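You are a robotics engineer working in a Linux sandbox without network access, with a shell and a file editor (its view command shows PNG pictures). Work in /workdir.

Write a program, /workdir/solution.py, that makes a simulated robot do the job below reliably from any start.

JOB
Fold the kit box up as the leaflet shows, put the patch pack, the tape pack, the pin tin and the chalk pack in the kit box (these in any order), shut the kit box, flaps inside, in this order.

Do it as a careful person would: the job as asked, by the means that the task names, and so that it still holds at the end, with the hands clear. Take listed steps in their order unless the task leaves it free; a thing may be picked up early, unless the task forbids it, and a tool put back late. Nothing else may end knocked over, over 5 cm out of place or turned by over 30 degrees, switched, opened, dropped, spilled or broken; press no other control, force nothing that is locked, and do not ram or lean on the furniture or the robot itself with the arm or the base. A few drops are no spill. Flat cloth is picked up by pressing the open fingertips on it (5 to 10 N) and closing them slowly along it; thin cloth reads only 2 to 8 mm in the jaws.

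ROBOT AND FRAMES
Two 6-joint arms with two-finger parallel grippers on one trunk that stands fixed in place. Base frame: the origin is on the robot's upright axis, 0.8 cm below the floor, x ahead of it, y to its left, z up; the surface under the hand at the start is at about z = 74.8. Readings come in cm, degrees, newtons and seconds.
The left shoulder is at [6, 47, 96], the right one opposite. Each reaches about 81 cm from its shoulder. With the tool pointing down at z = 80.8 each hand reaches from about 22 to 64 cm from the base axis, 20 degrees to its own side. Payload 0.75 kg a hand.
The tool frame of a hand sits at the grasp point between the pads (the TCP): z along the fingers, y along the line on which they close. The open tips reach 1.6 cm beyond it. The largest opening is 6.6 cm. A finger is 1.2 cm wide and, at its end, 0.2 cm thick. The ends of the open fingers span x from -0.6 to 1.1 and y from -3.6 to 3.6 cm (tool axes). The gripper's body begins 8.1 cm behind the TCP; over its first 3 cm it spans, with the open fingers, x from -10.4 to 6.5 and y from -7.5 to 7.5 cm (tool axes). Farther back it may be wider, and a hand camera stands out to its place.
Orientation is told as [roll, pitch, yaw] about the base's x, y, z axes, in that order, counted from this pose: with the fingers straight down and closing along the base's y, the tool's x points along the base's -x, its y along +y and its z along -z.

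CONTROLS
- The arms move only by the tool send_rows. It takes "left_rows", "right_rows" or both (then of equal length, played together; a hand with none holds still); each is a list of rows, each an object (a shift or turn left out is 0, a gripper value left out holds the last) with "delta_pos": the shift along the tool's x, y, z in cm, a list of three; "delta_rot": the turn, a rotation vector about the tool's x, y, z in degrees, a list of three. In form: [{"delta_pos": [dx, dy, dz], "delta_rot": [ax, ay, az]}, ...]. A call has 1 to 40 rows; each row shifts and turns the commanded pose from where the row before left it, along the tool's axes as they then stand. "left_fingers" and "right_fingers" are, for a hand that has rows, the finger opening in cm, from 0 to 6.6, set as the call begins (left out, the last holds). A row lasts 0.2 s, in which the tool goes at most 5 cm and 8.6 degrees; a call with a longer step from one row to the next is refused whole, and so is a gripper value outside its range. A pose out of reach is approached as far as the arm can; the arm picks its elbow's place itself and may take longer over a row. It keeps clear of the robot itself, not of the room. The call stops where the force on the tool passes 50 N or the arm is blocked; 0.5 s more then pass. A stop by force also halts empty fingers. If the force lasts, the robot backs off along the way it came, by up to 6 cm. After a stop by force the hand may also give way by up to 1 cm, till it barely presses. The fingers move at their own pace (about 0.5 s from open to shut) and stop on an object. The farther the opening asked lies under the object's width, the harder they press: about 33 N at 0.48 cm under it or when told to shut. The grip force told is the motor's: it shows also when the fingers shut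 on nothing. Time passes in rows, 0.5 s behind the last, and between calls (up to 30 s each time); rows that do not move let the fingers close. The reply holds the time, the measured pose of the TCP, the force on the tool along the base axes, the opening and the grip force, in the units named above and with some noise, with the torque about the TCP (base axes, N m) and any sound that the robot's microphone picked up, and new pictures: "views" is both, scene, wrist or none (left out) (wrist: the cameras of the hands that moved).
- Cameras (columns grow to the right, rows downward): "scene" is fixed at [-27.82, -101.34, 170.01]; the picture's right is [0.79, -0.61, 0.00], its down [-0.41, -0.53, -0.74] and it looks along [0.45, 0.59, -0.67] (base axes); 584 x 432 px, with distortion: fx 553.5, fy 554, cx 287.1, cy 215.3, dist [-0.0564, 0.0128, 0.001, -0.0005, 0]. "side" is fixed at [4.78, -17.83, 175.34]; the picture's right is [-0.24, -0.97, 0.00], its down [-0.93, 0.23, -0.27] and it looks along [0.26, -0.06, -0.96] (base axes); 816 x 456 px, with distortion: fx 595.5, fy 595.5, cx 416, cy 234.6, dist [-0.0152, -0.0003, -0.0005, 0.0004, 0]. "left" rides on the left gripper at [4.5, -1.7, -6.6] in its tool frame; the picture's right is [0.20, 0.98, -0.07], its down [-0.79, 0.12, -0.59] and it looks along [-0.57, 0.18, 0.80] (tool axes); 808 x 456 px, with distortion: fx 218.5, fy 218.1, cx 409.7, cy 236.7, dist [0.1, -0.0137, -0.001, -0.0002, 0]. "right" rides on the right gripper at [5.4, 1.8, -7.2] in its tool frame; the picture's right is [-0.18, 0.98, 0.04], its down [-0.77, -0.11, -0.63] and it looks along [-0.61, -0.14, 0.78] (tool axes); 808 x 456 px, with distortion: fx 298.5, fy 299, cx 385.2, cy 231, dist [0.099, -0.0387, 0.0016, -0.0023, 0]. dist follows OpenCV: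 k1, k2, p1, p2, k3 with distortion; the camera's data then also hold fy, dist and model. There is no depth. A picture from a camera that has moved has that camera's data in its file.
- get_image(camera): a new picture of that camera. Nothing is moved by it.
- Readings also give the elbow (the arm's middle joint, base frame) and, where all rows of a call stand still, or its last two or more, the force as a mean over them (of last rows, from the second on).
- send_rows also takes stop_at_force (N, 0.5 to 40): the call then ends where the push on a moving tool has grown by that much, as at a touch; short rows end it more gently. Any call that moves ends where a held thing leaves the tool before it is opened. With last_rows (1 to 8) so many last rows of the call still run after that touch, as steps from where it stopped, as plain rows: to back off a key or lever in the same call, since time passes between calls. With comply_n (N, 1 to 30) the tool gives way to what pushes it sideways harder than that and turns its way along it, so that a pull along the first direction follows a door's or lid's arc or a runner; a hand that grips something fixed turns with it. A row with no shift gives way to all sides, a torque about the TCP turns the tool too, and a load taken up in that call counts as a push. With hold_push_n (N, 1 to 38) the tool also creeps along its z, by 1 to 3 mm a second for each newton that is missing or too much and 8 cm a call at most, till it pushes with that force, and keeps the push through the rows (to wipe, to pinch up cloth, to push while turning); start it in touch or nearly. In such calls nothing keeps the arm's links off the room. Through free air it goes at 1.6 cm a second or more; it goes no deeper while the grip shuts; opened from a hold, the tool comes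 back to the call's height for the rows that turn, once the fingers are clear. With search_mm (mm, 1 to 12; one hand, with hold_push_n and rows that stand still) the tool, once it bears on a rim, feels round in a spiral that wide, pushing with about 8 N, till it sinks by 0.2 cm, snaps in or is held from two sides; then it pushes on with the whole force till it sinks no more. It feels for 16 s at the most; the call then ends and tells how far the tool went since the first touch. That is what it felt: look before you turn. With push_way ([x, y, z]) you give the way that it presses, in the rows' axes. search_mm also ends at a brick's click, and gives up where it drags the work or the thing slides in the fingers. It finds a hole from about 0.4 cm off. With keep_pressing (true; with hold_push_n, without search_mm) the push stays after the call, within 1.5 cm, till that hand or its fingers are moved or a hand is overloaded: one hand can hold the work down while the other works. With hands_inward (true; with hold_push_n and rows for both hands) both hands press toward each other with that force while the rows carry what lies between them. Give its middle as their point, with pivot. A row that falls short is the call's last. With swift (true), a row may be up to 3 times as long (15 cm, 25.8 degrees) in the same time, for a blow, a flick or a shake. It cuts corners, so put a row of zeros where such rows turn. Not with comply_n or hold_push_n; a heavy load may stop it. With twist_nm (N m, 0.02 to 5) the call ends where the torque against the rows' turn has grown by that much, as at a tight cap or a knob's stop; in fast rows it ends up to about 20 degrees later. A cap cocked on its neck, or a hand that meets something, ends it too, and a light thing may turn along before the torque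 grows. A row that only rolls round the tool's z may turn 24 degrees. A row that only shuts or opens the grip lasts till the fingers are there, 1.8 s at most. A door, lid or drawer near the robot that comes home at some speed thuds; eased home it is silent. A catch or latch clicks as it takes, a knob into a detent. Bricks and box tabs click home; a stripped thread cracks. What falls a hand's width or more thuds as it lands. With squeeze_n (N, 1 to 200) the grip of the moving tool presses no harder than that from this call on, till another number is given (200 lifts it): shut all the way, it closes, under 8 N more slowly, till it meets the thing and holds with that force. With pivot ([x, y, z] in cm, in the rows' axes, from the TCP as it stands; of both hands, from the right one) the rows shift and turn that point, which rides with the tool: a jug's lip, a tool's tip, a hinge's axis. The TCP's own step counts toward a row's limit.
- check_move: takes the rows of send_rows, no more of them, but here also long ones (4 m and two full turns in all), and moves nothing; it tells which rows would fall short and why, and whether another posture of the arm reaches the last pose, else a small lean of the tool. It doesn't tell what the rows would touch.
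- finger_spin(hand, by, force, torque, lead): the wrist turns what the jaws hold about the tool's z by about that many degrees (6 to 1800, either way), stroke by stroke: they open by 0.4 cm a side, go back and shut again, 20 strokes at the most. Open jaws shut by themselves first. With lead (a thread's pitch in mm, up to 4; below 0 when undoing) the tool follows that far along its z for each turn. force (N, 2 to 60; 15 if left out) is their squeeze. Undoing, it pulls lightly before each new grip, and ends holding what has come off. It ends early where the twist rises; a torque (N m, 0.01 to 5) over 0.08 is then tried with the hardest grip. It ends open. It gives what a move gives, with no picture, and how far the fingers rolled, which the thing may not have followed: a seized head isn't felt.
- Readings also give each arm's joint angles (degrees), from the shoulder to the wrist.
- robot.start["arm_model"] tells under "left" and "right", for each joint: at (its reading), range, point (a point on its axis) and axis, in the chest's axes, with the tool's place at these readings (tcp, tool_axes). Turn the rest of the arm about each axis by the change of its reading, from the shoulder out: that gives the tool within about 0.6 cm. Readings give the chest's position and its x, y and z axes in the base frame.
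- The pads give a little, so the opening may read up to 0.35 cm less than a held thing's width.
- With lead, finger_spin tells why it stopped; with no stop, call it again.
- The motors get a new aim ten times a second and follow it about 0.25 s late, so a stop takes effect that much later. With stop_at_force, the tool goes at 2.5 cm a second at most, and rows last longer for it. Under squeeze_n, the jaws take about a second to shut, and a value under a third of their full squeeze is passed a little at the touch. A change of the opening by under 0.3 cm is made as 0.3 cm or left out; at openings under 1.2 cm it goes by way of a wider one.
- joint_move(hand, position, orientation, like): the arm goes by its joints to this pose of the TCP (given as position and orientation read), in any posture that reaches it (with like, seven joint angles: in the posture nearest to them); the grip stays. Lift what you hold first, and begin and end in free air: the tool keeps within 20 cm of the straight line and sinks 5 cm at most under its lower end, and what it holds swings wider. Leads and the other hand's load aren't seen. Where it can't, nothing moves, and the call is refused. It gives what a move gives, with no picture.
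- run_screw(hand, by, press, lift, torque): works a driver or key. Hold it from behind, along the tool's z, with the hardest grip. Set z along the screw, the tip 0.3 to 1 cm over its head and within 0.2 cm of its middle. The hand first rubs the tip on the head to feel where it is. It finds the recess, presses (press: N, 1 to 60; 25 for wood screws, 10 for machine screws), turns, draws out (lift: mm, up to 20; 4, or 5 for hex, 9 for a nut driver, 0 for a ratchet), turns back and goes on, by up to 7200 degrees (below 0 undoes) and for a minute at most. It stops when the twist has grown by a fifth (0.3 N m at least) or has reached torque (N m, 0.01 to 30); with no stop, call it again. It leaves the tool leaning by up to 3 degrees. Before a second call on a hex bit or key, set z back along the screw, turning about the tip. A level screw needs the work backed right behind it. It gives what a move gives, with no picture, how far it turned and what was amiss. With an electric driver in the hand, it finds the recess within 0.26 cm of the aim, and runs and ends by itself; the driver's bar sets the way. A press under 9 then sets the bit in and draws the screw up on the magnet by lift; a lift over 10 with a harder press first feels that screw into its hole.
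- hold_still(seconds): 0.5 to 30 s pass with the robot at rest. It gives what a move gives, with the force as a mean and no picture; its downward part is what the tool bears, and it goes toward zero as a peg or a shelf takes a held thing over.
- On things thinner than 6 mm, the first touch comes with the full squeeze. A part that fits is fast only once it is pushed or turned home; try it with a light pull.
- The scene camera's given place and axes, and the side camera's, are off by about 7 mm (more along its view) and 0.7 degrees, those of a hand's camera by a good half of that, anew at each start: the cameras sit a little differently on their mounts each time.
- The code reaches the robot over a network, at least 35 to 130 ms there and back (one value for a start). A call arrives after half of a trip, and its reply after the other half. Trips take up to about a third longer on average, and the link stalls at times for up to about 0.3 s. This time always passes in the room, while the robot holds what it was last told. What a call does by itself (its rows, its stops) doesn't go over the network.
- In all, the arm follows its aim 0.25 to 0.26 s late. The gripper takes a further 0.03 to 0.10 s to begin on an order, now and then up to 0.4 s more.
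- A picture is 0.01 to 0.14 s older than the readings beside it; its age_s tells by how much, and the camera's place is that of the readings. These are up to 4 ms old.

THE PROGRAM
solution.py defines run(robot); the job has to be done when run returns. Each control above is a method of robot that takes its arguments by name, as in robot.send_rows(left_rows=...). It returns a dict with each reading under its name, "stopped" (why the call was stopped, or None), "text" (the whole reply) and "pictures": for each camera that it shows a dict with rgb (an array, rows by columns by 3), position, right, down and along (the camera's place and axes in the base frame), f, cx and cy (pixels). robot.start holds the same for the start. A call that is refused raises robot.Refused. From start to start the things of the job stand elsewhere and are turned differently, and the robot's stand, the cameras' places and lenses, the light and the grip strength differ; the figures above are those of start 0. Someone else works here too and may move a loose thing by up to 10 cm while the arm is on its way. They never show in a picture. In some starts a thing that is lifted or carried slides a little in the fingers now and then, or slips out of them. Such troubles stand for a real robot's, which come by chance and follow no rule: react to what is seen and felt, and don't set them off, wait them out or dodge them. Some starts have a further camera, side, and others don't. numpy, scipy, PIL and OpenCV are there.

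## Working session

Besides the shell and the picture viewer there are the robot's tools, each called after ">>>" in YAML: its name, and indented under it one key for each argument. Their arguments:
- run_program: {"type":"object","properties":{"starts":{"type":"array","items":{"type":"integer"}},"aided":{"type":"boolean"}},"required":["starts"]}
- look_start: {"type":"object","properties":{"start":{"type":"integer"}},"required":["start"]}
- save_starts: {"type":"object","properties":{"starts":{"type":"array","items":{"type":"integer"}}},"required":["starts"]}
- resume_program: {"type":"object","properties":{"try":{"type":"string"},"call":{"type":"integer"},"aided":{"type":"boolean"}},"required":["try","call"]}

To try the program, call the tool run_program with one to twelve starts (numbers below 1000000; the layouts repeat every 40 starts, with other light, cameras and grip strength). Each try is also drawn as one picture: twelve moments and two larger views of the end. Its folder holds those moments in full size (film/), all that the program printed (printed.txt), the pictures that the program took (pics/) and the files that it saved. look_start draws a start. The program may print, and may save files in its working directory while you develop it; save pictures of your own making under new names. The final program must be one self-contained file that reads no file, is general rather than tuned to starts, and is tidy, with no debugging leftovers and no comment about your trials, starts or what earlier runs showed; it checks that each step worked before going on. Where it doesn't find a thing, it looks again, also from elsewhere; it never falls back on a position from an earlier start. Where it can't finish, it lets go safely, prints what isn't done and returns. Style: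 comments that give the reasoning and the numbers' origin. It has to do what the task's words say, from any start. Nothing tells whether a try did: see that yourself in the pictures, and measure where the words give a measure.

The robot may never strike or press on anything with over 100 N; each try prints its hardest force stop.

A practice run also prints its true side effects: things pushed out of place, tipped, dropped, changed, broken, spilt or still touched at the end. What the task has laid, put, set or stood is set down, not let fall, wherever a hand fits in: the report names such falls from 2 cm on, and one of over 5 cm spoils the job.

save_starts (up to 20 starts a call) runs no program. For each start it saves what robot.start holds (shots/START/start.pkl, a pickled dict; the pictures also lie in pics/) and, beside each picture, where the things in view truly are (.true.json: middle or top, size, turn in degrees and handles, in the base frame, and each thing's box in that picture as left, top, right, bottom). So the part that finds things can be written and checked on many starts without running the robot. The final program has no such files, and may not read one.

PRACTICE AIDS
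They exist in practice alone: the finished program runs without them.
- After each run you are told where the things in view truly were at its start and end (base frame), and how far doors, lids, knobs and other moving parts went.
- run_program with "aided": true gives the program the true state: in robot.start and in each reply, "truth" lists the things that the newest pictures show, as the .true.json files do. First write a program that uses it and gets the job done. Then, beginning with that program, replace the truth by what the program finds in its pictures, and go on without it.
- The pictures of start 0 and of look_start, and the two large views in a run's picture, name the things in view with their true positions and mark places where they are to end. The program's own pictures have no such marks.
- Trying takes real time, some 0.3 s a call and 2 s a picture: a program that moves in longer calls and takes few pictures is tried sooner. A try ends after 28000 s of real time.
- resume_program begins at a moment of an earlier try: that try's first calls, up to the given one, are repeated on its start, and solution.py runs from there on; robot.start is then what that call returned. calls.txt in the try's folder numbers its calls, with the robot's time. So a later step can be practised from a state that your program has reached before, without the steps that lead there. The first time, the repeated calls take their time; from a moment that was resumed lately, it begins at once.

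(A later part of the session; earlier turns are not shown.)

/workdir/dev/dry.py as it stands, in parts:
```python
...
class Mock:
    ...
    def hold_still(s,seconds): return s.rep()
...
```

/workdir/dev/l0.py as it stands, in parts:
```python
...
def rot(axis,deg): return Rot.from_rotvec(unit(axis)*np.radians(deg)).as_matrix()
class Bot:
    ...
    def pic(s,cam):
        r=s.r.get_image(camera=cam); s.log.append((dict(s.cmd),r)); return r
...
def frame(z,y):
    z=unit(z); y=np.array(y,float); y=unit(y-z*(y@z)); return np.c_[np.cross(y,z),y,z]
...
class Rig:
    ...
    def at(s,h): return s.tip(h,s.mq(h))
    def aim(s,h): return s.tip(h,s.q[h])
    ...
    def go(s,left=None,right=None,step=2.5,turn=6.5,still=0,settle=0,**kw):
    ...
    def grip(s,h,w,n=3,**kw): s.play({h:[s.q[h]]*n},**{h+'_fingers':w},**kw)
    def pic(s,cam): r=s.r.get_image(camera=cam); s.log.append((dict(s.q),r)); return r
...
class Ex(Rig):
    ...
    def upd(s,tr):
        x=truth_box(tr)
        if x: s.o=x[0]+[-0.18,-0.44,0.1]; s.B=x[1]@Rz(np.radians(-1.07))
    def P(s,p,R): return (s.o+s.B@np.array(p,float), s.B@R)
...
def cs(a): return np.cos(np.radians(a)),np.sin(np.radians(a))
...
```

>>> run_program:
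  starts: [21]
  aided: true

```text
start 21: the program ran to its end; ended at 92 s after 43 calls; force stops 0; side effects: none; picture: runs/014_start21/film.png
truly, at the start (base frame, cm): kit box middle [38.5, -10.6, 73.6], turned 170.0 degrees; patch pack middle [35.7, 28.8, 74.5], turned 119.0 degrees; kit box inside top [38.5, -10.7, 73.7], turned 170.0 degrees; tape pack middle [48.7, 17.7, 74.3], turned -111.0 degrees; pin tin middle [60.0, 18.8, 74.4], turned 78.0 degrees; chalk pack middle [56.2, 28.8, 74.4], turned -41.0 degrees; kit box right side middle [27.4, -8.5, 73.6], turned to -0.0 degrees (shut 90.0, open 0.0); kit box front wall middle [40.5, 0.1, 73.6], turned to -0.0 degrees (shut 90.0, open 0.0); kit box right front ear middle [29.4, 2.0, 73.6], turned to -0.0 degrees (shut 90.0, open 0.0); kit box wall top middle [41.0, 3.0, 73.6], turned to -0.0 degrees (shut 90.0, open 0.0); kit box inner wall middle [41.6, 5.9, 73.6], turned to -0.0 degrees (shut 90.0, open 0.0); kit box back wall middle [36.6, -21.2, 73.6], turned to -0.0 degrees (shut 90.0, open 0.0); kit box right back ear middle [25.5, -19.1, 73.6], turned to 0.0 degrees (shut 90.0, open 0.0); kit box left side middle [49.7, -12.6, 73.6], turned to -0.0 degrees (shut 90.0, open 0.0); side wall middle [50.2, 37.9, 79.5], turned -90.0 degrees; kit box left front ear middle [51.6, -2.0, 73.6], turned to -0.0 degrees (shut 90.0, open 0.0)
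truly, at the end (base frame, cm): kit box middle [33.4, -9.3, 73.6], turned 170.0 degrees; patch pack middle [35.7, 28.8, 74.5], turned 119.0 degrees; kit box inside top [33.4, -9.5, 73.8], turned 170.0 degrees; tape pack middle [48.7, 17.7, 74.3], turned -111.0 degrees; pin tin middle [60.0, 18.8, 74.4], turned 78.0 degrees; chalk pack middle [56.2, 28.8, 74.4], turned -41.0 degrees; kit box left side middle [44.6, -11.2, 73.9], turned to 6.3 degrees (shut 90.0, open 0.0); kit box left back ear middle [42.7, -21.8, 73.9], turned to 0.0 degrees (shut 90.0, open 0.0); kit box back wall middle [31.6, -20.0, 73.6], turned to -0.0 degrees (shut 90.0, open 0.0); kit box left front ear middle [46.4, -0.6, 73.9], turned to 0.0 degrees (shut 90.0, open 0.0); kit box front wall middle [35.3, 1.4, 73.6], turned to -0.0 degrees (shut 90.0, open 0.0); kit box wall top middle [35.8, 4.3, 73.6], turned to 0.1 degrees (shut 90.0, open 0.0); kit box left lid wing middle [39.9, -32.2, 73.6], turned to 0.6 degrees (shut 90.0, open 0.0); kit box right side middle [22.3, -7.4, 73.6], turned to 0.2 degrees (shut 90.0, open 0.0); kit box inner wall middle [36.3, 7.2, 73.6], turned to 0.1 degrees (shut 90.0, open 0.0); kit box lid middle [29.9, -30.1, 73.6], turned to 0.0 degrees (shut 90.0, open 0.0)
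truly, parts that move: kit box right side turns from 90 (shut) to 0 (open) degrees: -0 at the start, -0 to 0.2 on the way, 0.2 at the end; kit box front wall turns from 90 (shut) to 0 (open) degrees: -0 at the start, -0 to 0.5 on the way, -0 at the end; kit box right front ear turns from 90 (shut) to 0 (open) degrees: -0 at the start, -0 to -0 on the way, -0 at the end; kit box wall top turns from 90 (shut) to 0 (open) degrees: -0 at the start, -0 to 0.1 on the way, 0.1 at the end; kit box inner wall turns from 90 (shut) to 0 (open) degrees: -0 at the start, -0 to 0.1 on the way, 0.1 at the end; kit box back wall turns from 90 (shut) to 0 (open) degrees: -0 at the start, -1.8 to 0.8 on the way, -0 at the end; kit box right back ear turns from 90 (shut) to 0 (open) degrees: 0 at the start, 0 to 0 on the way, 0 at the end; kit box left side turns from 90 (shut) to 0 (open) degrees: -0 at the start, -0 to 30.3 on the way, 6.3 at the end
press 6.59 [-2. -5. 18.] [ 0.02  0.1  -0.15] box [38.7, -10.5, 73.6] y170.0 t0
squeeze 6.16 [-1. -3. 16.] [ 0.02  0.15 -0.06] box [38.9, -10.4, 73.6] y170.0 t0
25 5.53 [-2. -3. 17.] [ 1.    0.96 -0.03] box [39.6, -9.9, 73.6] y171.0 t0 ls=30
50 0.0 [-2. -2. 19.] [ 0.81  0.76 -2.26] box [40.2, -10.2, 73.6] y171.0 t0 ls=8
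rel 6.17 [ 2. -2. 31.] [2.72 0.79 0.22] box [40.2, -10.3, 74.0] y171.0 t2 bw=1 ls=2
press 6.59 [-4. -6. 19.] [ 0.13  0.03 -0.14] box [36.5, -9.8, 73.6] y170.0 t0 llw=1
squeeze 2.53 [-3. -2. 12.] [-0.08  0.37 -0.14] box [37.0, -9.6, 73.6] y170.0 t0 llw=1
10 0.0 [ 0. -1. 13.] [ 1.44  0.59 -0.26] box [37.6, -9.5, 73.6] y169.0 t0 llw=1 ls=6
20 0.0 [ 6.  4. 13.] [ 2.66  0.62 -0.06] box [37.6, -9.5, 73.6] y169.0 t0 llw=1 ls=6
30 0.0 [ 5.  1. 22.] [ 2.62  0.66 -0.03] box [37.6, -9.4, 73.6] y169.0 t0 llw=1 ls=6
40 0.0 [ 7.  3. 17.] [ 2.21  0.51 -0.06] box [37.1, -9.5, 73.6] y169.0 t0 llw=1 ls=6
rel 6.02 [ 7. -1. 40.] [4.14 0.55 2.13] box [36.9, -9.5, 73.6] y169.0 t0 llw=1 ls=6
up 6.55 [ 1.  4. -3.] [-0.    0.03  0.  ] box [33.4, -9.3, 73.6] y170.0 t0 llw=1 ls=6
wait 6.55 [ 1.  4. -3.] [-0.    0.03  0.  ] box [33.4, -9.3, 73.6] y170.0 t0 llw=1 ls=6
```

```bash
cd /workdir; ls dev runs; cat dev/lib0.py dev/kin0.py dev/cam0.py
```

```text
dev:
a3.py
a4.py
a5.py
a6.py
a7.py
a8.py
a9.py
cal.pkl
cam0.py
dry.py
e1.py
e10.py
e11.py
e2.py
e3.py
e4.py
e5.py
e6.py
e7.py
e8.py
e9.py
kin0.py
l0.py
lib0.py
mk.sh
mont.py
mot0.py
plot.py
vis0.py

runs:
003_start1
004_start21
005_start21
005_start23
005_start35
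006_start21
007_start21
008_start21
009_start21
010_start21
011_start21
012_start21
013_start21
014_start21
import numpy as np, cv2, pickle, time
from scipy.spatial.transform import Rotation as Rot, Slerp
np.set_printoptions(precision=2, suppress=True, linewidth=200)
R_DOWN = np.diag([-1.0, 1.0, -1.0])
def rpy2R(o): return Rot.from_euler('xyz', o, degrees=True).as_matrix() @ R_DOWN
def R2rpy(R): return Rot.from_matrix(R @ R_DOWN).as_euler('xyz', degrees=True)
def unit(v): v=np.asarray(v,float); return v/np.linalg.norm(v)
def rot(axis,deg): return Rot.from_rotvec(unit(axis)*np.radians(deg)).as_matrix()
class Bot:
    def __init__(s, robot):
        s.r=robot; s.last=robot.start; s.cmd={}; s.log=[]
        for h in ('left','right'): s.sync(h)
    def meas(s,h): return np.array(s.last[h+'_position'],float), rpy2R(s.last[h+'_orientation'])
    def sync(s,h): s.cmd[h]=s.meas(h)
    def move(s, left=None, right=None, step=3.0, turn=7.0, n=None, still=0, **kw):
        goals={h:g for h,g in (('left',left),('right',right)) if g is not None}
        N=1
        for h,(p,R) in goals.items():
            p0,R0=s.cmd[h]
            N=max(N,int(np.ceil(np.linalg.norm(np.array(p)-p0)/step)),int(np.ceil(np.degrees(Rot.from_matrix(R0.T@R).magnitude())/turn)))
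        N=n or N
        paths={}
        for h,(p,R) in goals.items():
            p0,R0=s.cmd[h]; rv=Rot.from_matrix(R0.T@R).as_rotvec()
            paths[h]=[(p0+(np.array(p)-p0)*t,R0@Rot.from_rotvec(rv*t).as_matrix()) for t in list(np.arange(1,N+1)/N)+[1]*still]
        return s.play(paths,**kw)
    def play(s,paths,**kw):
        N=len(next(iter(paths.values())))
        for a in range(0,N,40):
            args=dict(kw)
            if a+40<N: args.pop('views',None)
            for h,P in paths.items():
                p0,R0=s.cmd[h]; rows=[]
                for p,R in P[a:a+40]:
                    rows.append({'delta_pos':(R0.T@(p-p0)).tolist(),'delta_rot':np.degrees(Rot.from_matrix(R0.T@R).as_rotvec()).tolist()}); p0,R0=p,R
                s.cmd[h]=(p0,R0); args[h+'_rows']=rows
            s.last=s.r.send_rows(**args)
            s.log.append((dict(s.cmd),s.last))
            if s.last['stopped']: print('STOPPED',s.last['stopped']); break
        return s.last
    def show(s,tag,hands=('left','right')):
        for h in hands:
            p,R=s.meas(h); pc,Rc=s.cmd[h]
            print(tag,h[0],'t',s.last['t'],'p',p,'err',p-pc,'rerr',np.degrees(Rot.from_matrix(R@Rc.T).as_rotvec()),'F',s.last[h+'_wrist_force'],'op',s.last[h+'_opening'],s.last[h+'_gripper_force'])
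    def pic(s,cam):
        r=s.r.get_image(camera=cam); s.log.append((dict(s.cmd),r)); return r
    def save(s): pickle.dump(s.log,open('log.pkl','wb'))
TIP=np.array([0.0,0,1.65])
def truth_box(tr):
    T={t['name']:t for t in tr}
    if 'kit box' not in T: return None
    b=T['kit box']; return np.array([b['centre'][0],b['centre'][1],b['foot_top_z'][0]]), rot([0,0,1],b['yaw']-180)
def angles(r):
    tr=r['truth']; tr=tr['things'] if isinstance(tr,dict) else tr
    o=[]
    for t in sorted(tr,key=lambda t:t['name']):
        if t['name']=='kit box': o.append('box %s y%s t%s'%(t['centre'],t['yaw'],t['tilt']))
        elif 'now' in t and t['name'].startswith('kit box'): o.append(''.join(w[0] for w in t['name'][8:].split())+'=%.0f'%t['now'])
    return ' '.join(o)
def frame(z,y):
    z=unit(z); y=np.array(y,float); y=unit(y-z*(y@z)); return np.c_[np.cross(y,z),y,z]
SH={'left':np.array([6.0,47.0,96.0]),'right':np.array([6.0,-47.0,96.0])}
L1=30.585; A1=np.radians(11.23); L2=30.0; L3=19.98
def Rx(a): c,s=np.cos(a),np.sin(a); return np.array([[1,0,0],[0,c,-s],[0,s,c]])
def Ry(a): c,s=np.cos(a),np.sin(a); return np.array([[c,0,s],[0,1,0],[-s,0,c]])
def Rz(a): c,s=np.cos(a),np.sin(a); return np.array([[c,-s,0],[s,c,0],[0,0,1]])
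FL=np.array([[0,0,1.],[0,1,0],[-1,0,0]])
def fk(h,q,full=False):
    R0=Rz(q[0]); R1=R0@Ry(q[1]); e=SH[h]+R1@Ry(A1)@[0,0,L1]
    R2=R1@Ry(q[2]-np.pi/2); w=e+R2[:,0]*L2
    R3=R2@Rx(q[3]); R4=R3@Ry(q[4]); R5=R4@Rx(q[5]); p=w+R5[:,0]*L3
    if full: return p,R5@FL,np.array([SH[h],SH[h],e,w,w,w]),np.array([[0,0,1],R0[:,1],R0[:,1],R2[:,0],R3[:,1],R4[:,0]])
    return p,R5@FL
def ik(h,p,R,near):
    w=p-R[:,2]*L3-SH[h]; q0=np.arctan2(w[1],w[0]); r=np.hypot(w[0],w[1]); d=np.linalg.norm(w)
    c=(L1*L1+d*d-L2*L2)/(2*L1*d)
    if c>1: return None
    a=np.arctan2(r,w[2])-np.arccos(c); q1=a-A1
    pit=np.arctan2(-(w[2]-L1*np.cos(a)),r-L1*np.sin(a)); q2=pit-q1+np.pi/2
    M=(Rz(q0)@Ry(pit)).T@R@FL.T
    best=None
    for s in (1,-1):
        q=np.array([q0,q1,q2,np.arctan2(s*M[1,0],-s*M[2,0]),s*np.arccos(np.clip(M[0,0],-1,1)),np.arctan2(s*M[0,1],s*M[0,2])])
        q=near+(q-near+np.pi)%(2*np.pi)-np.pi
        if best is None or np.abs(q-near).sum()<np.abs(best-near).sum(): best=q
    return best
def joints(h,r):
    q=np.radians(np.delete(r[h+'_joint angles'],2))
    return q*[-1,1,1,-1,1,-1] if h=='left' else q
def jac(h,q):
    p,R,P,A=fk(h,q,True); return np.r_[np.cross(A,p-P).T,A.T]
def camR(c): return np.c_[c['right'],c['down'],c['along']]
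def project(c,P,pose=None):
    p,R=pose if pose is not None else (np.asarray(c['position']),camR(c))
    X=(np.asarray(P,float)-p)@R; z=np.maximum(X[...,2],1e-3); x=X[...,0]/z; y=X[...,1]/z
    k1,k2,p1,p2,k3=c['dist']; r2=x*x+y*y; s=1+r2*(k1+r2*(k2+r2*k3))
    u=x*s+2*p1*x*y+p2*(r2+2*x*x); v=y*s+p1*(r2+2*y*y)+2*p2*x*y
    ok=(X[...,2]>0.5)&(1+r2*(3*k1+r2*(5*k2+7*r2*k3))>0.3)&(r2<6)
    return np.where(ok[...,None],np.stack([c['f']*u+c['cx'],c['fy']*v+c['cy']],-1),-1e4)
```

```bash
cd /workdir; cat dev/vis0.py dev/mot0.py; cat dev/e11.py; cat dev/mk.sh dev/dry.py
```

```text
from scipy.optimize import least_squares
def grav(h,q):
    p,R,P,A=fk(h,q,True)
    ms=[(1,0.8,0.3*P[1]+0.7*P[2]),(2,0.75,0.4*P[2]+0.6*P[3]),(5,0.75,P[3]+R[:,2]*8.0-R[:,0]*1.0)]
    return np.array([sum(m*9.81*np.cross((x-P[j])/100,[0,0,-1])@A[j] for k,m,x in ms if k>=j) for j in range(6)])
HALF=[(3.1,19.2),(3.2,19.5),(6.3,19.5),(6.4,19.2),(8.05,19.2),(8.4,14.15),(8.4,13.5),(8.7,13.5),(8.7,7.9),(8.95,7.9),(8.95,13.8),(12.7,13.8),(13.75,11.9),(13.75,7.85),(13.95,7.85),(13.95,-7.85),(13.75,-7.85),(13.75,-11.9),(12.7,-13.8),(8.95,-13.8),(8.95,-7.9),(8.55,-7.9),(8.55,-13.5),(8.2,-13.5),(8.2,-14.1),(9.0,-14.4),(10.2,-15.4),(11.5,-17.1),(12.6,-19.0),(12.6,-26.4),(8.2,-28.1),(8.2,-28.8),(7.6,-28.8),(6.5,-33.3)]
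def outline(step=0.5):
    loops=[HALF+[(-x,y) for x,y in HALF[::-1]]]+[[(a,7.25),(b,7.25),(b,7.7),(a,7.7)] for a,b in ((2.95,6.6),(-6.6,-2.95))]
    P=[];N=[];I=[];k=0
    for L in loops:
        L=np.array(L)
        for a,b in zip(L,np.roll(L,-1,0)):
            l=np.linalg.norm(b-a); n=int((l-0.3)/step+0.5); t=(b-a)/l
            for s in (np.arange(n)+0.5)/max(n,1): P.append(np.r_[a+t*(0.15+s*(l-0.3)),0.3]); N.append([-t[1],t[0],0]); I.append(k)
            k+=1
    return np.array(P),np.array(N),np.array(I)
def samp(im,uv): return cv2.remap(im,uv[...,0].astype(np.float32),uv[...,1].astype(np.float32),cv2.INTER_LINEAR,borderMode=cv2.BORDER_REPLICATE)
def find_edges(c,img,bad,P,N,pose,rng):
    T=np.cross(N,[0,0,1.]); uv=project(c,P,pose); t=project(c,P+T*0.05,pose)-uv; n=np.c_[t[:,1],-t[:,0]]; n/=np.linalg.norm(n,axis=1)[:,None]+1e-9
    n*=np.sign(np.sum(n*(project(c,P+N*0.05,pose)-uv),1))[:,None]
    s=np.arange(-rng-1,rng+1.01,0.5); L=samp(img,uv[:,None]+n[:,None]*s[None,:,None]); g=L[:,:-4]-L[:,4:]; s=s[2:-2]
    k=np.clip((g*(1-0.4*(s/rng)**2)).argmax(1),1,len(s)-2); i=np.arange(len(k)); a,b,d=g[i,k-1],g[i,k],g[i,k+1]
    off=s[k]+0.25*np.clip((a-d)/np.minimum(a-2*b+d,-1e-6),-2,2); m=uv+n*off[:,None]; H,W=img.shape
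    ok=(b>0.12*L.max(1))&(m[:,0]>3)&(m[:,0]<W-4)&(m[:,1]>3)&(m[:,1]<H-4)&(samp(bad,m[:,None])[:,0]==0)&(np.abs(off)<rng-0.5)
    return ok,m,n
COMP=np.array([.8,.15,.12,.85,.32,3.5]); SAG=np.array([0,-.152,-.114,-.75,-.3,0]); BAND=np.array([.1,.166,.38,.18,.23,.2]); BANDG=np.array([0,.094,0,0,0,0])
def slerp(a,b,t): return a[0]+(b[0]-a[0])*t, a[1]@Rot.from_rotvec(Rot.from_matrix(a[1].T@b[1]).as_rotvec()*t).as_matrix()
class Rig:
    """poses are (fingertip point, axes) in true world"""
    def __init__(s,robot,off):
        s.r=robot; s.last=robot.start; s.off={h:np.radians(off[h]) for h in SH}; s.cmd={}; s.q={}; s.side={}; s.bias={}; s.log=[]; s.F={h:np.zeros(3) for h in SH}
        for h in SH:
            p=np.array(s.last[h+'_position'])+[0,0,1]
            s.last=robot.joint_move(hand=h,position=p.tolist(),orientation=[0,0,0]); s.cmd[h]=(p,R_DOWN)
            s.q[h]=s.mq(h); s.side[h]=np.zeros(6); s.bias[h]=np.zeros(6)
    def mq(s,h): 
        q=joints(h,s.last); return q
    def tip(s,h,q): p,R=fk(h,q+s.off[h]); return p+R@TIP,R
    def at(s,h): return s.tip(h,s.mq(h))
    def aim(s,h): return s.tip(h,s.q[h])
    def solve(s,h,pose,near):
        q=ik(h,pose[0]-pose[1]@TIP,pose[1],near+s.off[h])
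        if q is None: raise RuntimeError('reach %s %s'%(h,pose[0]))
        return q-s.off[h]
    def go(s,left=None,right=None,step=2.5,turn=6.5,still=0,settle=0,**kw):
        G={h:[s.aim(h)]+(g if isinstance(g,list) else [g]) for h,g in (('left',left),('right',right)) if g is not None}
        Q={h:[s.q[h]] for h in G}
        for k in range(1,len(next(iter(G.values())))):
            n=max(1,*[int(np.ceil(max(np.linalg.norm(g[k][0]-g[k-1][0])/step,np.degrees(Rot.from_matrix(g[k][1].T@g[k-1][1]).magnitude())/turn))) for g in G.values()])
            for h,g in G.items():
                for i in range(1,n+1): Q[h].append(s.solve(h,slerp(g[k-1],g[k],i/n),Q[h][-1]))
        s.play({h:q[1:]+q[-1:]*still for h,q in Q.items()},**kw)
        for _ in range(settle):
            H=[h for h in G if np.linalg.norm(s.at(h)[0]-s.aim(h)[0])>0.12]
            if not H: break
            for h in H:
                e=np.degrees(s.q[h]-s.mq(h)); flip=(e*s.side[h]<0)&(np.abs(e)>0.12); s.side[h][flip]=np.sign(e[flip]); s.bias[h]+=0.7*e
            s.play({h:[s.q[h]] for h in H})
        return s.last
    def play(s,Q,**kw):
        N=len(next(iter(Q.values())))
        for a in range(0,N,40):
            args=dict(kw)
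            if a+40<N: args.pop('views',None)
            for h,P in Q.items():
                p0,R0=s.cmd[h]; rows=[]
                for q in P[a:a+40]:
                    dq=np.degrees(q-s.q[h]); s.side[h]=np.clip(s.side[h]+dq/0.1,-1,1); s.bias[h]*=np.exp(-np.abs(dq).max()/15); s.q[h]=q; g=grav(h,q)
                    p,R=fk(h,q+np.radians(SAG*g+s.side[h]*(BAND+BANDG*np.abs(g))+s.bias[h]+COMP*(jac(h,q)[:3].T@s.F[h])/100))
                    rows.append({'delta_pos':(R0.T@(p-p0)).tolist(),'delta_rot':np.degrees(Rot.from_matrix(R0.T@R).as_rotvec()).tolist()}); p0,R0=p,R
                s.cmd[h]=(p0,R0); args[h+'_rows']=rows
            s.last=s.r.send_rows(**args); s.log.append((dict(s.q),s.last))
            extra=[l for l in s.last['text'].split('\n') if not l.startswith(('left','right','t:','chest','stops so'))]
            if extra: print('  !!',extra)
            if s.last['stopped']:
                for h in Q: s.cmd[h]=(np.array(s.last[h+'_position']),rpy2R(s.last[h+'_orientation'])); s.q[h]=s.mq(h)
                break
    def grip(s,h,w,n=3,**kw): s.play({h:[s.q[h]]*n},**{h+'_fingers':w},**kw)
    def pic(s,cam): r=s.r.get_image(camera=cam); s.log.append((dict(s.q),r)); return r
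    def save(s): pickle.dump(s.log,open('log.pkl','wb'))
OFF21={'left':[-0.46,-0.16,0.13,-1.21,-1.75,-0.29],'right':[-0.68,0.08,-0.01,-0.5,2.03,-1.41]}
class Ex(Rig):
    def __init__(s,robot):
        super().__init__(robot,OFF21); s.upd(robot.start['truth'])
    def upd(s,tr):
        x=truth_box(tr)
        if x: s.o=x[0]+[-0.18,-0.44,0.1]; s.B=x[1]@Rz(np.radians(-1.07))
    def P(s,p,R): return (s.o+s.B@np.array(p,float), s.B@R)
    def loc(s,h): return s.B.T@(s.at(h)[0]-s.o)
    def st(s,tag,h='right',cam=None):
        print(tag,h[0],s.loc(h),'e',s.B.T@(s.at(h)[0]-s.aim(h)[0]),'F',np.round(s.B.T@np.array(s.last[h+'_wrist_force'])),'op',s.last[h+'_opening'],angles(s.pic(cam)) if cam else '')
    def A(s,cam='side'): return ' '.join(w for w in angles(s.pic(cam)).split() if not w.endswith(('=0','=-0')))
def cs(a): return np.cos(np.radians(a)),np.sin(np.radians(a))
def pinchlift(b,h,hinge,out,W,amax,sq=12,N=18,d=0.8,flip=1,lean=0,marks=(),cam=None):
    """one finger on the base d inside the crease, the other on the panel's edge"""
    hinge=np.array(hinge,float); out=np.array(out,float); up=np.array([0,0,1.]); A=hinge-out*d+up*0.25; al=np.cross(up,out)
    def Q(Bp):
        u=unit(Bp-A); z=np.cross(al,u); z=z*cs(lean)[0]+al*cs(lean)[1]; return b.P((A+Bp)/2-np.cross(al,u)*0.6*abs(cs(lean)[1]),frame(z,u*flip))
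    def E(a): c,s=cs(a); return hinge+out*(W*c+0.13*s)+up*(0.15+W*s-0.13*c)
    p,R=Q(hinge+out*(6.6-d)+up*0.02)
    b.go(**{h:(p+up*8,R),h+'_fingers':6.6}); b.go(**{h:(p+up*0.6,R)},step=1.5,settle=2); b.go(**{h:(p,R)},step=0.3)
    b.F[h]=-up*N; b.go(**{h:(p,R)}); b.st('press',h)
    b.grip(h,0,n=6,squeeze_n=sq); b.st('squeeze',h)
    a0=0
    for a in list(marks)+[amax]:
        b.go(**{h:[Q(E(x)) for x in np.arange(a0,a+1,2.5)]},step=0.3,turn=3); a0=a; print(a,b.last[h+'_opening'],np.round(b.B.T@b.last[h+'_wrist_force']),b.B.T@(b.at(h)[0]-b.aim(h)[0]),b.A(cam or h))
    b.F[h]*=0
def run(robot):
    b=Ex(robot); P=b.P; st=b.st; A_=b.A; h='right'; up=np.array([0,0,1.])
    def rep(tag): print(tag,b.last[h+'_opening'],np.round(b.B.T@b.last[h+'_wrist_force']),b.B.T@(b.at(h)[0]-b.aim(h)[0]),A_('right'))
    def resync():
        p,R=b.aim(h); b.go(right=(p+up*7,R)); p,R=b.cmd[h]; b.last=robot.joint_move(hand=h,position=p.tolist(),orientation=R2rpy(R).tolist(),like=b.last[h+'_joint angles'])
    hinge=np.array([8.65,-2,0]); out=np.array([1.,0,0]); al=np.cross(up,out)
    def Q(d,phi,w):
        u=out*cs(phi)[0]+up*cs(phi)[1]; return P(hinge-out*d+up*0.25+u*w/2,frame(np.cross(al,u),-u))
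    def push(N): return dict(hold_push_n=N,push_way=(b.aim(h)[1].T@-up).tolist(),keep_pressing=True)
    p,R=Q(0.8,-2,6.6); b.go(right=(p+up*8,R)); b.go(right=(p+up*0.6,R),settle=2); b.go(right=(p,R),step=0.3)
    b.go(right=(p,R),still=4,**push(15)); rep('press')
    b.grip(h,0,n=6,squeeze_n=14,**push(15)); rep('squeeze')
    b.go(right=[Q(0.8,x,6.1) for x in range(0,26,2)],**push(15)); rep(25)
    b.go(right=[Q(0.8,x,6.0) for x in range(26,51,2)],**push(15)); rep(50)
    b.grip(h,6.6); rep('rel')
    p,R=b.aim(h); b.go(right=(p-R[:,2]*2,R)); resync(); b.upd(b.pic('side')['truth'])
    p,R=Q(1.8,0,6.6); b.go(right=(p+up*8,R)); b.go(right=(p+up*0.6,R),settle=2); b.go(right=(p,R),step=0.3)
    b.go(right=(p,R),still=4,**push(15)); rep('press')
    b.grip(h,0,n=6,squeeze_n=10,**push(15)); rep('squeeze')
    for f in (10,20,30,40):
        b.go(right=Q(1.8,f,b.last[h+'_opening']),turn=2,**push(15)); rep(f)
    b.grip(h,6.6); rep('rel')
    resync(); rep('up'); robot.hold_still(seconds=30); rep('wait')
cd /workdir/dev; cat lib0.py kin0.py cam0.py vis0.py mot0.py > l0.py; cat l0.py $1 > ../solution.py; python3 -m py_compile ../solution.py
# kinematics-only stand-in for the robot: catches reach and row-limit errors before a real try
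import sys,runpy,json,glob,io,contextlib,os
from l0 import *
from a4 import load
class Mock:
    class Refused(Exception): pass
    def __init__(s,i):
        s.start,T=load(i); s.start['truth']=list(T.values()); s.c={h:(np.array(s.start[h+'_position']),R_DOWN) for h in SH}; s.q={h:joints(h,s.start) for h in SH}; s.op={h:6.6 for h in SH}; s.n=0; s.t=0
    def rep(s):
        r=dict(s.start); r['text']='t: 0'; s.n+=1
        for h in SH:
            r[h+'_position']=list(s.c[h][0]); r[h+'_orientation']=list(R2rpy(s.c[h][1])); q=np.degrees(s.q[h])*([-1,1,1,-1,1,-1] if h=='left' else 1); r[h+'_joint angles']=list(np.insert(q,2,0)); r[h+'_opening']=s.op[h]
        return r
    def set(s,h,p,R):
        q=ik(h,p,R,s.q[h]); assert q is not None,'reach'
        d=np.degrees(q)
        if (d<[-175,-104,2,-175,-105,-175]).any() or (d>[175,70,178,175,126,175]).any(): print('LIMIT call',s.n+1,h,d,file=sys.stderr)
        if np.degrees(np.abs(q-s.q[h])).max()>25: print('JUMP call',s.n+1,h,d,file=sys.stderr)
        s.c[h]=(p,R); s.q[h]=q
    def joint_move(s,hand,position,orientation,like=None): s.set(hand,np.array(position),rpy2R(orientation)); return s.rep()
    def send_rows(s,**k):
        for h in SH:
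            s.op[h]=k.get(h+'_fingers',s.op[h])
            for r in k.get(h+'_rows',[]):
                assert np.linalg.norm(r['delta_pos'])<=5 and np.linalg.norm(r['delta_rot'])<=8.6,r
                p,R=s.c[h]; s.set(h,p+R@r['delta_pos'],R@Rot.from_rotvec(np.radians(r['delta_rot'])).as_matrix())
        s.t+=0.6+0.2*len(k.get('left_rows',k.get('right_rows')))
        return s.rep()
    def get_image(s,camera): return s.rep()
    def hold_still(s,seconds): return s.rep()
m=Mock(int(sys.argv[1])); f=runpy.run_path('../solution.py')['run']; os.chdir('/tmp')
with contextlib.redirect_stdout(io.StringIO()): f(m)
print('dry ok',m.n,'calls',int(m.t),'s')
```

View /workdir/start0/pics/000_scene.png

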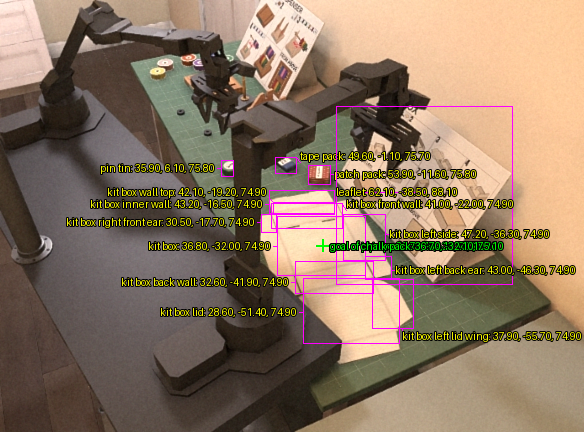

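View /workdir/start0/pics/000_side.png

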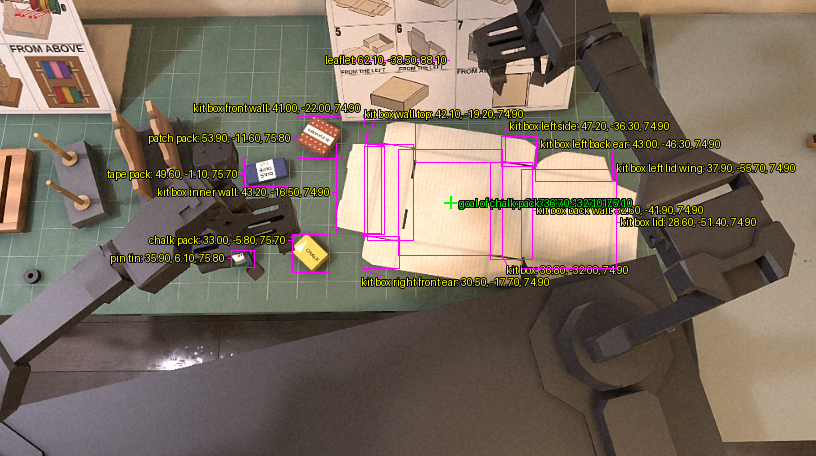

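```bash
cd /workdir/dev; cat > e12.py <<'EOF'
def run(robot):
    b=Ex(robot); P=b.P; st=b.st; A_=b.A; h='right'; up=np.array([0,0,1.])
    def rep(tag,pic=True): print(tag,b.last[h+'_opening'],b.last[h+'_gripper_force'],np.round(b.B.T@b.last[h+'_wrist_force']),round(b.F[h][2]),b.B.T@(b.at(h)[0]-b.aim(h)[0]),A_('side') if pic else '')
    hinge=np.array([8.65,-2,0]); out=np.array([1.,0,0]); al=np.cross(up,out)
    def Q(d,phi,w,z=0.25):
        u=out*cs(phi)[0]+up*cs(phi)[1]; return P(hinge-out*d+up*z+u*w/2,frame(np.cross(al,u),-u))
    def reg(N): b.F[h][2]-=0.7*(N-b.last[h+'_wrist_force'][2])
    def ang():
        r=b.pic('side'); b.upd(r['truth']); 
        for t in r['truth']:
            if t['name']=='kit box left side': return t['now']
    def stage(d,top,sq,N=25):
        p,R=Q(d,-2,6.6); b.go(right=(p+up*8,R),right_fingers=6.6); b.go(right=(p+up*0.6,R),settle=2); b.go(right=(p,R),step=0.3)
        b.F[h]=-up*N*0.7; b.go(right=(p,R)); reg(N); b.go(right=(p,R)); rep('press',0)
        b.grip(h,0,n=6,squeeze_n=sq); rep('squeeze',0)
        b.go(right=Q(d+0.15,-2,b.last[h+'_opening']),still=2); rep('shift')
        for f in range(10,top+1,10):
            reg(N); b.go(right=[Q(d+0.15,x,b.last[h+'_opening']) for x in np.arange(f-7.5,f+1,2.5)]); rep(f)
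            if b.last[h+'_opening']<3: break
        b.F[h]*=0; p,R=b.aim(h); b.go(right=[(p,R),(p-R[:,2]*1,R),(p-R[:,2]*3+up*5,R)],right_fingers=6.6); rep('rel')
    stage(0.9,50,10)
    a=ang(); print('res',a)
    stage(6.6-0.5-5.3*cs(a)[0],40,10)
    a=ang(); print('res',a)
    for f in (0,15,30,45):
        a=ang(); w=min(6.6,max(2.5,5.3*cs(a)[0]+2)); p,R=Q(0.8,0,w,1.0); b.go(right=(p+up*7,R),right_fingers=w); b.go(right=(p,R))
        p,R=Q(0.15,0,0.3,1.0); b.go(right=(p,R),right_fingers=0,squeeze_n=30,step=0.6,still=3); rep('pinch')
        def G(x): 
            Rr=rot(al,-x); return P(hinge+Rr@(up*1.0),Rr@frame(-up,-out))
        if f: b.go(right=[G(x) for x in range(5,f+1,5)]); rep(f)
        b.grip(h,4); p,R=b.aim(h); b.go(right=(p-R[:,2]*6,R)); rep('rel')
    robot.hold_still(seconds=30); rep('wait')
EOF
sh mk.sh e12.py; python3 dry.py 21
```

```text
Traceback (most recent call last):
  File "/workdir/dev/dry.py", line 32, in <module>
    with contextlib.redirect_stdout(io.StringIO()): f(m)
                                                    ~^^^
  File "../solution.py", line 227, in run
    stage(0.9,50,10)
    ~~~~~^^^^^^^^^^^
  File "../solution.py", line 226, in stage
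    b.F[h]*=0; p,R=b.aim(h); b.go(right=[(p,R),(p-R[:,2]*1,R),(p-R[:,2]*3+up*5,R)],right_fingers=6.6); rep('rel')
                             ~~~~^^^^^^^^^^^^^^^^^^^^^^^^^^^^^^^^^^^^^^^^^^^^^^^^^^^^^^^^^^^^^^^^^^^^
  File "../solution.py", line 151, in go
    s.play({h:q[1:]+q[-1:]*still for h,q in Q.items()},**kw)
    ~~~~~~^^^^^^^^^^^^^^^^^^^^^^^^^^^^^^^^^^^^^^^^^^^^^^^^^^
  File "../solution.py", line 171, in play
    s.last=s.r.send_rows(**args); s.log.append((dict(s.q),s.last))
           ~~~~~~~~~~~~~^^^^^^^^
  File "/workdir/dev/dry.py", line 25, in send_rows
    assert np.linalg.norm(r['delta_pos'])<=5 and np.linalg.norm(r['delta_rot'])<=8.6,r
           ^^^^^^^^^^^^^^^^^^^^^^^^^^^^^^^^^^^^^^^^^^^^^^^^^^^^^^^^^^^^^^^^^^^^^^^^^
AssertionError: {'delta_pos': [-2.1108663489916033, -2.2816810159678798, -4.091006099141092], 'delta_rot': [3.9226500590268625, -4.682345680766384, 0.07283343696490827]}
```

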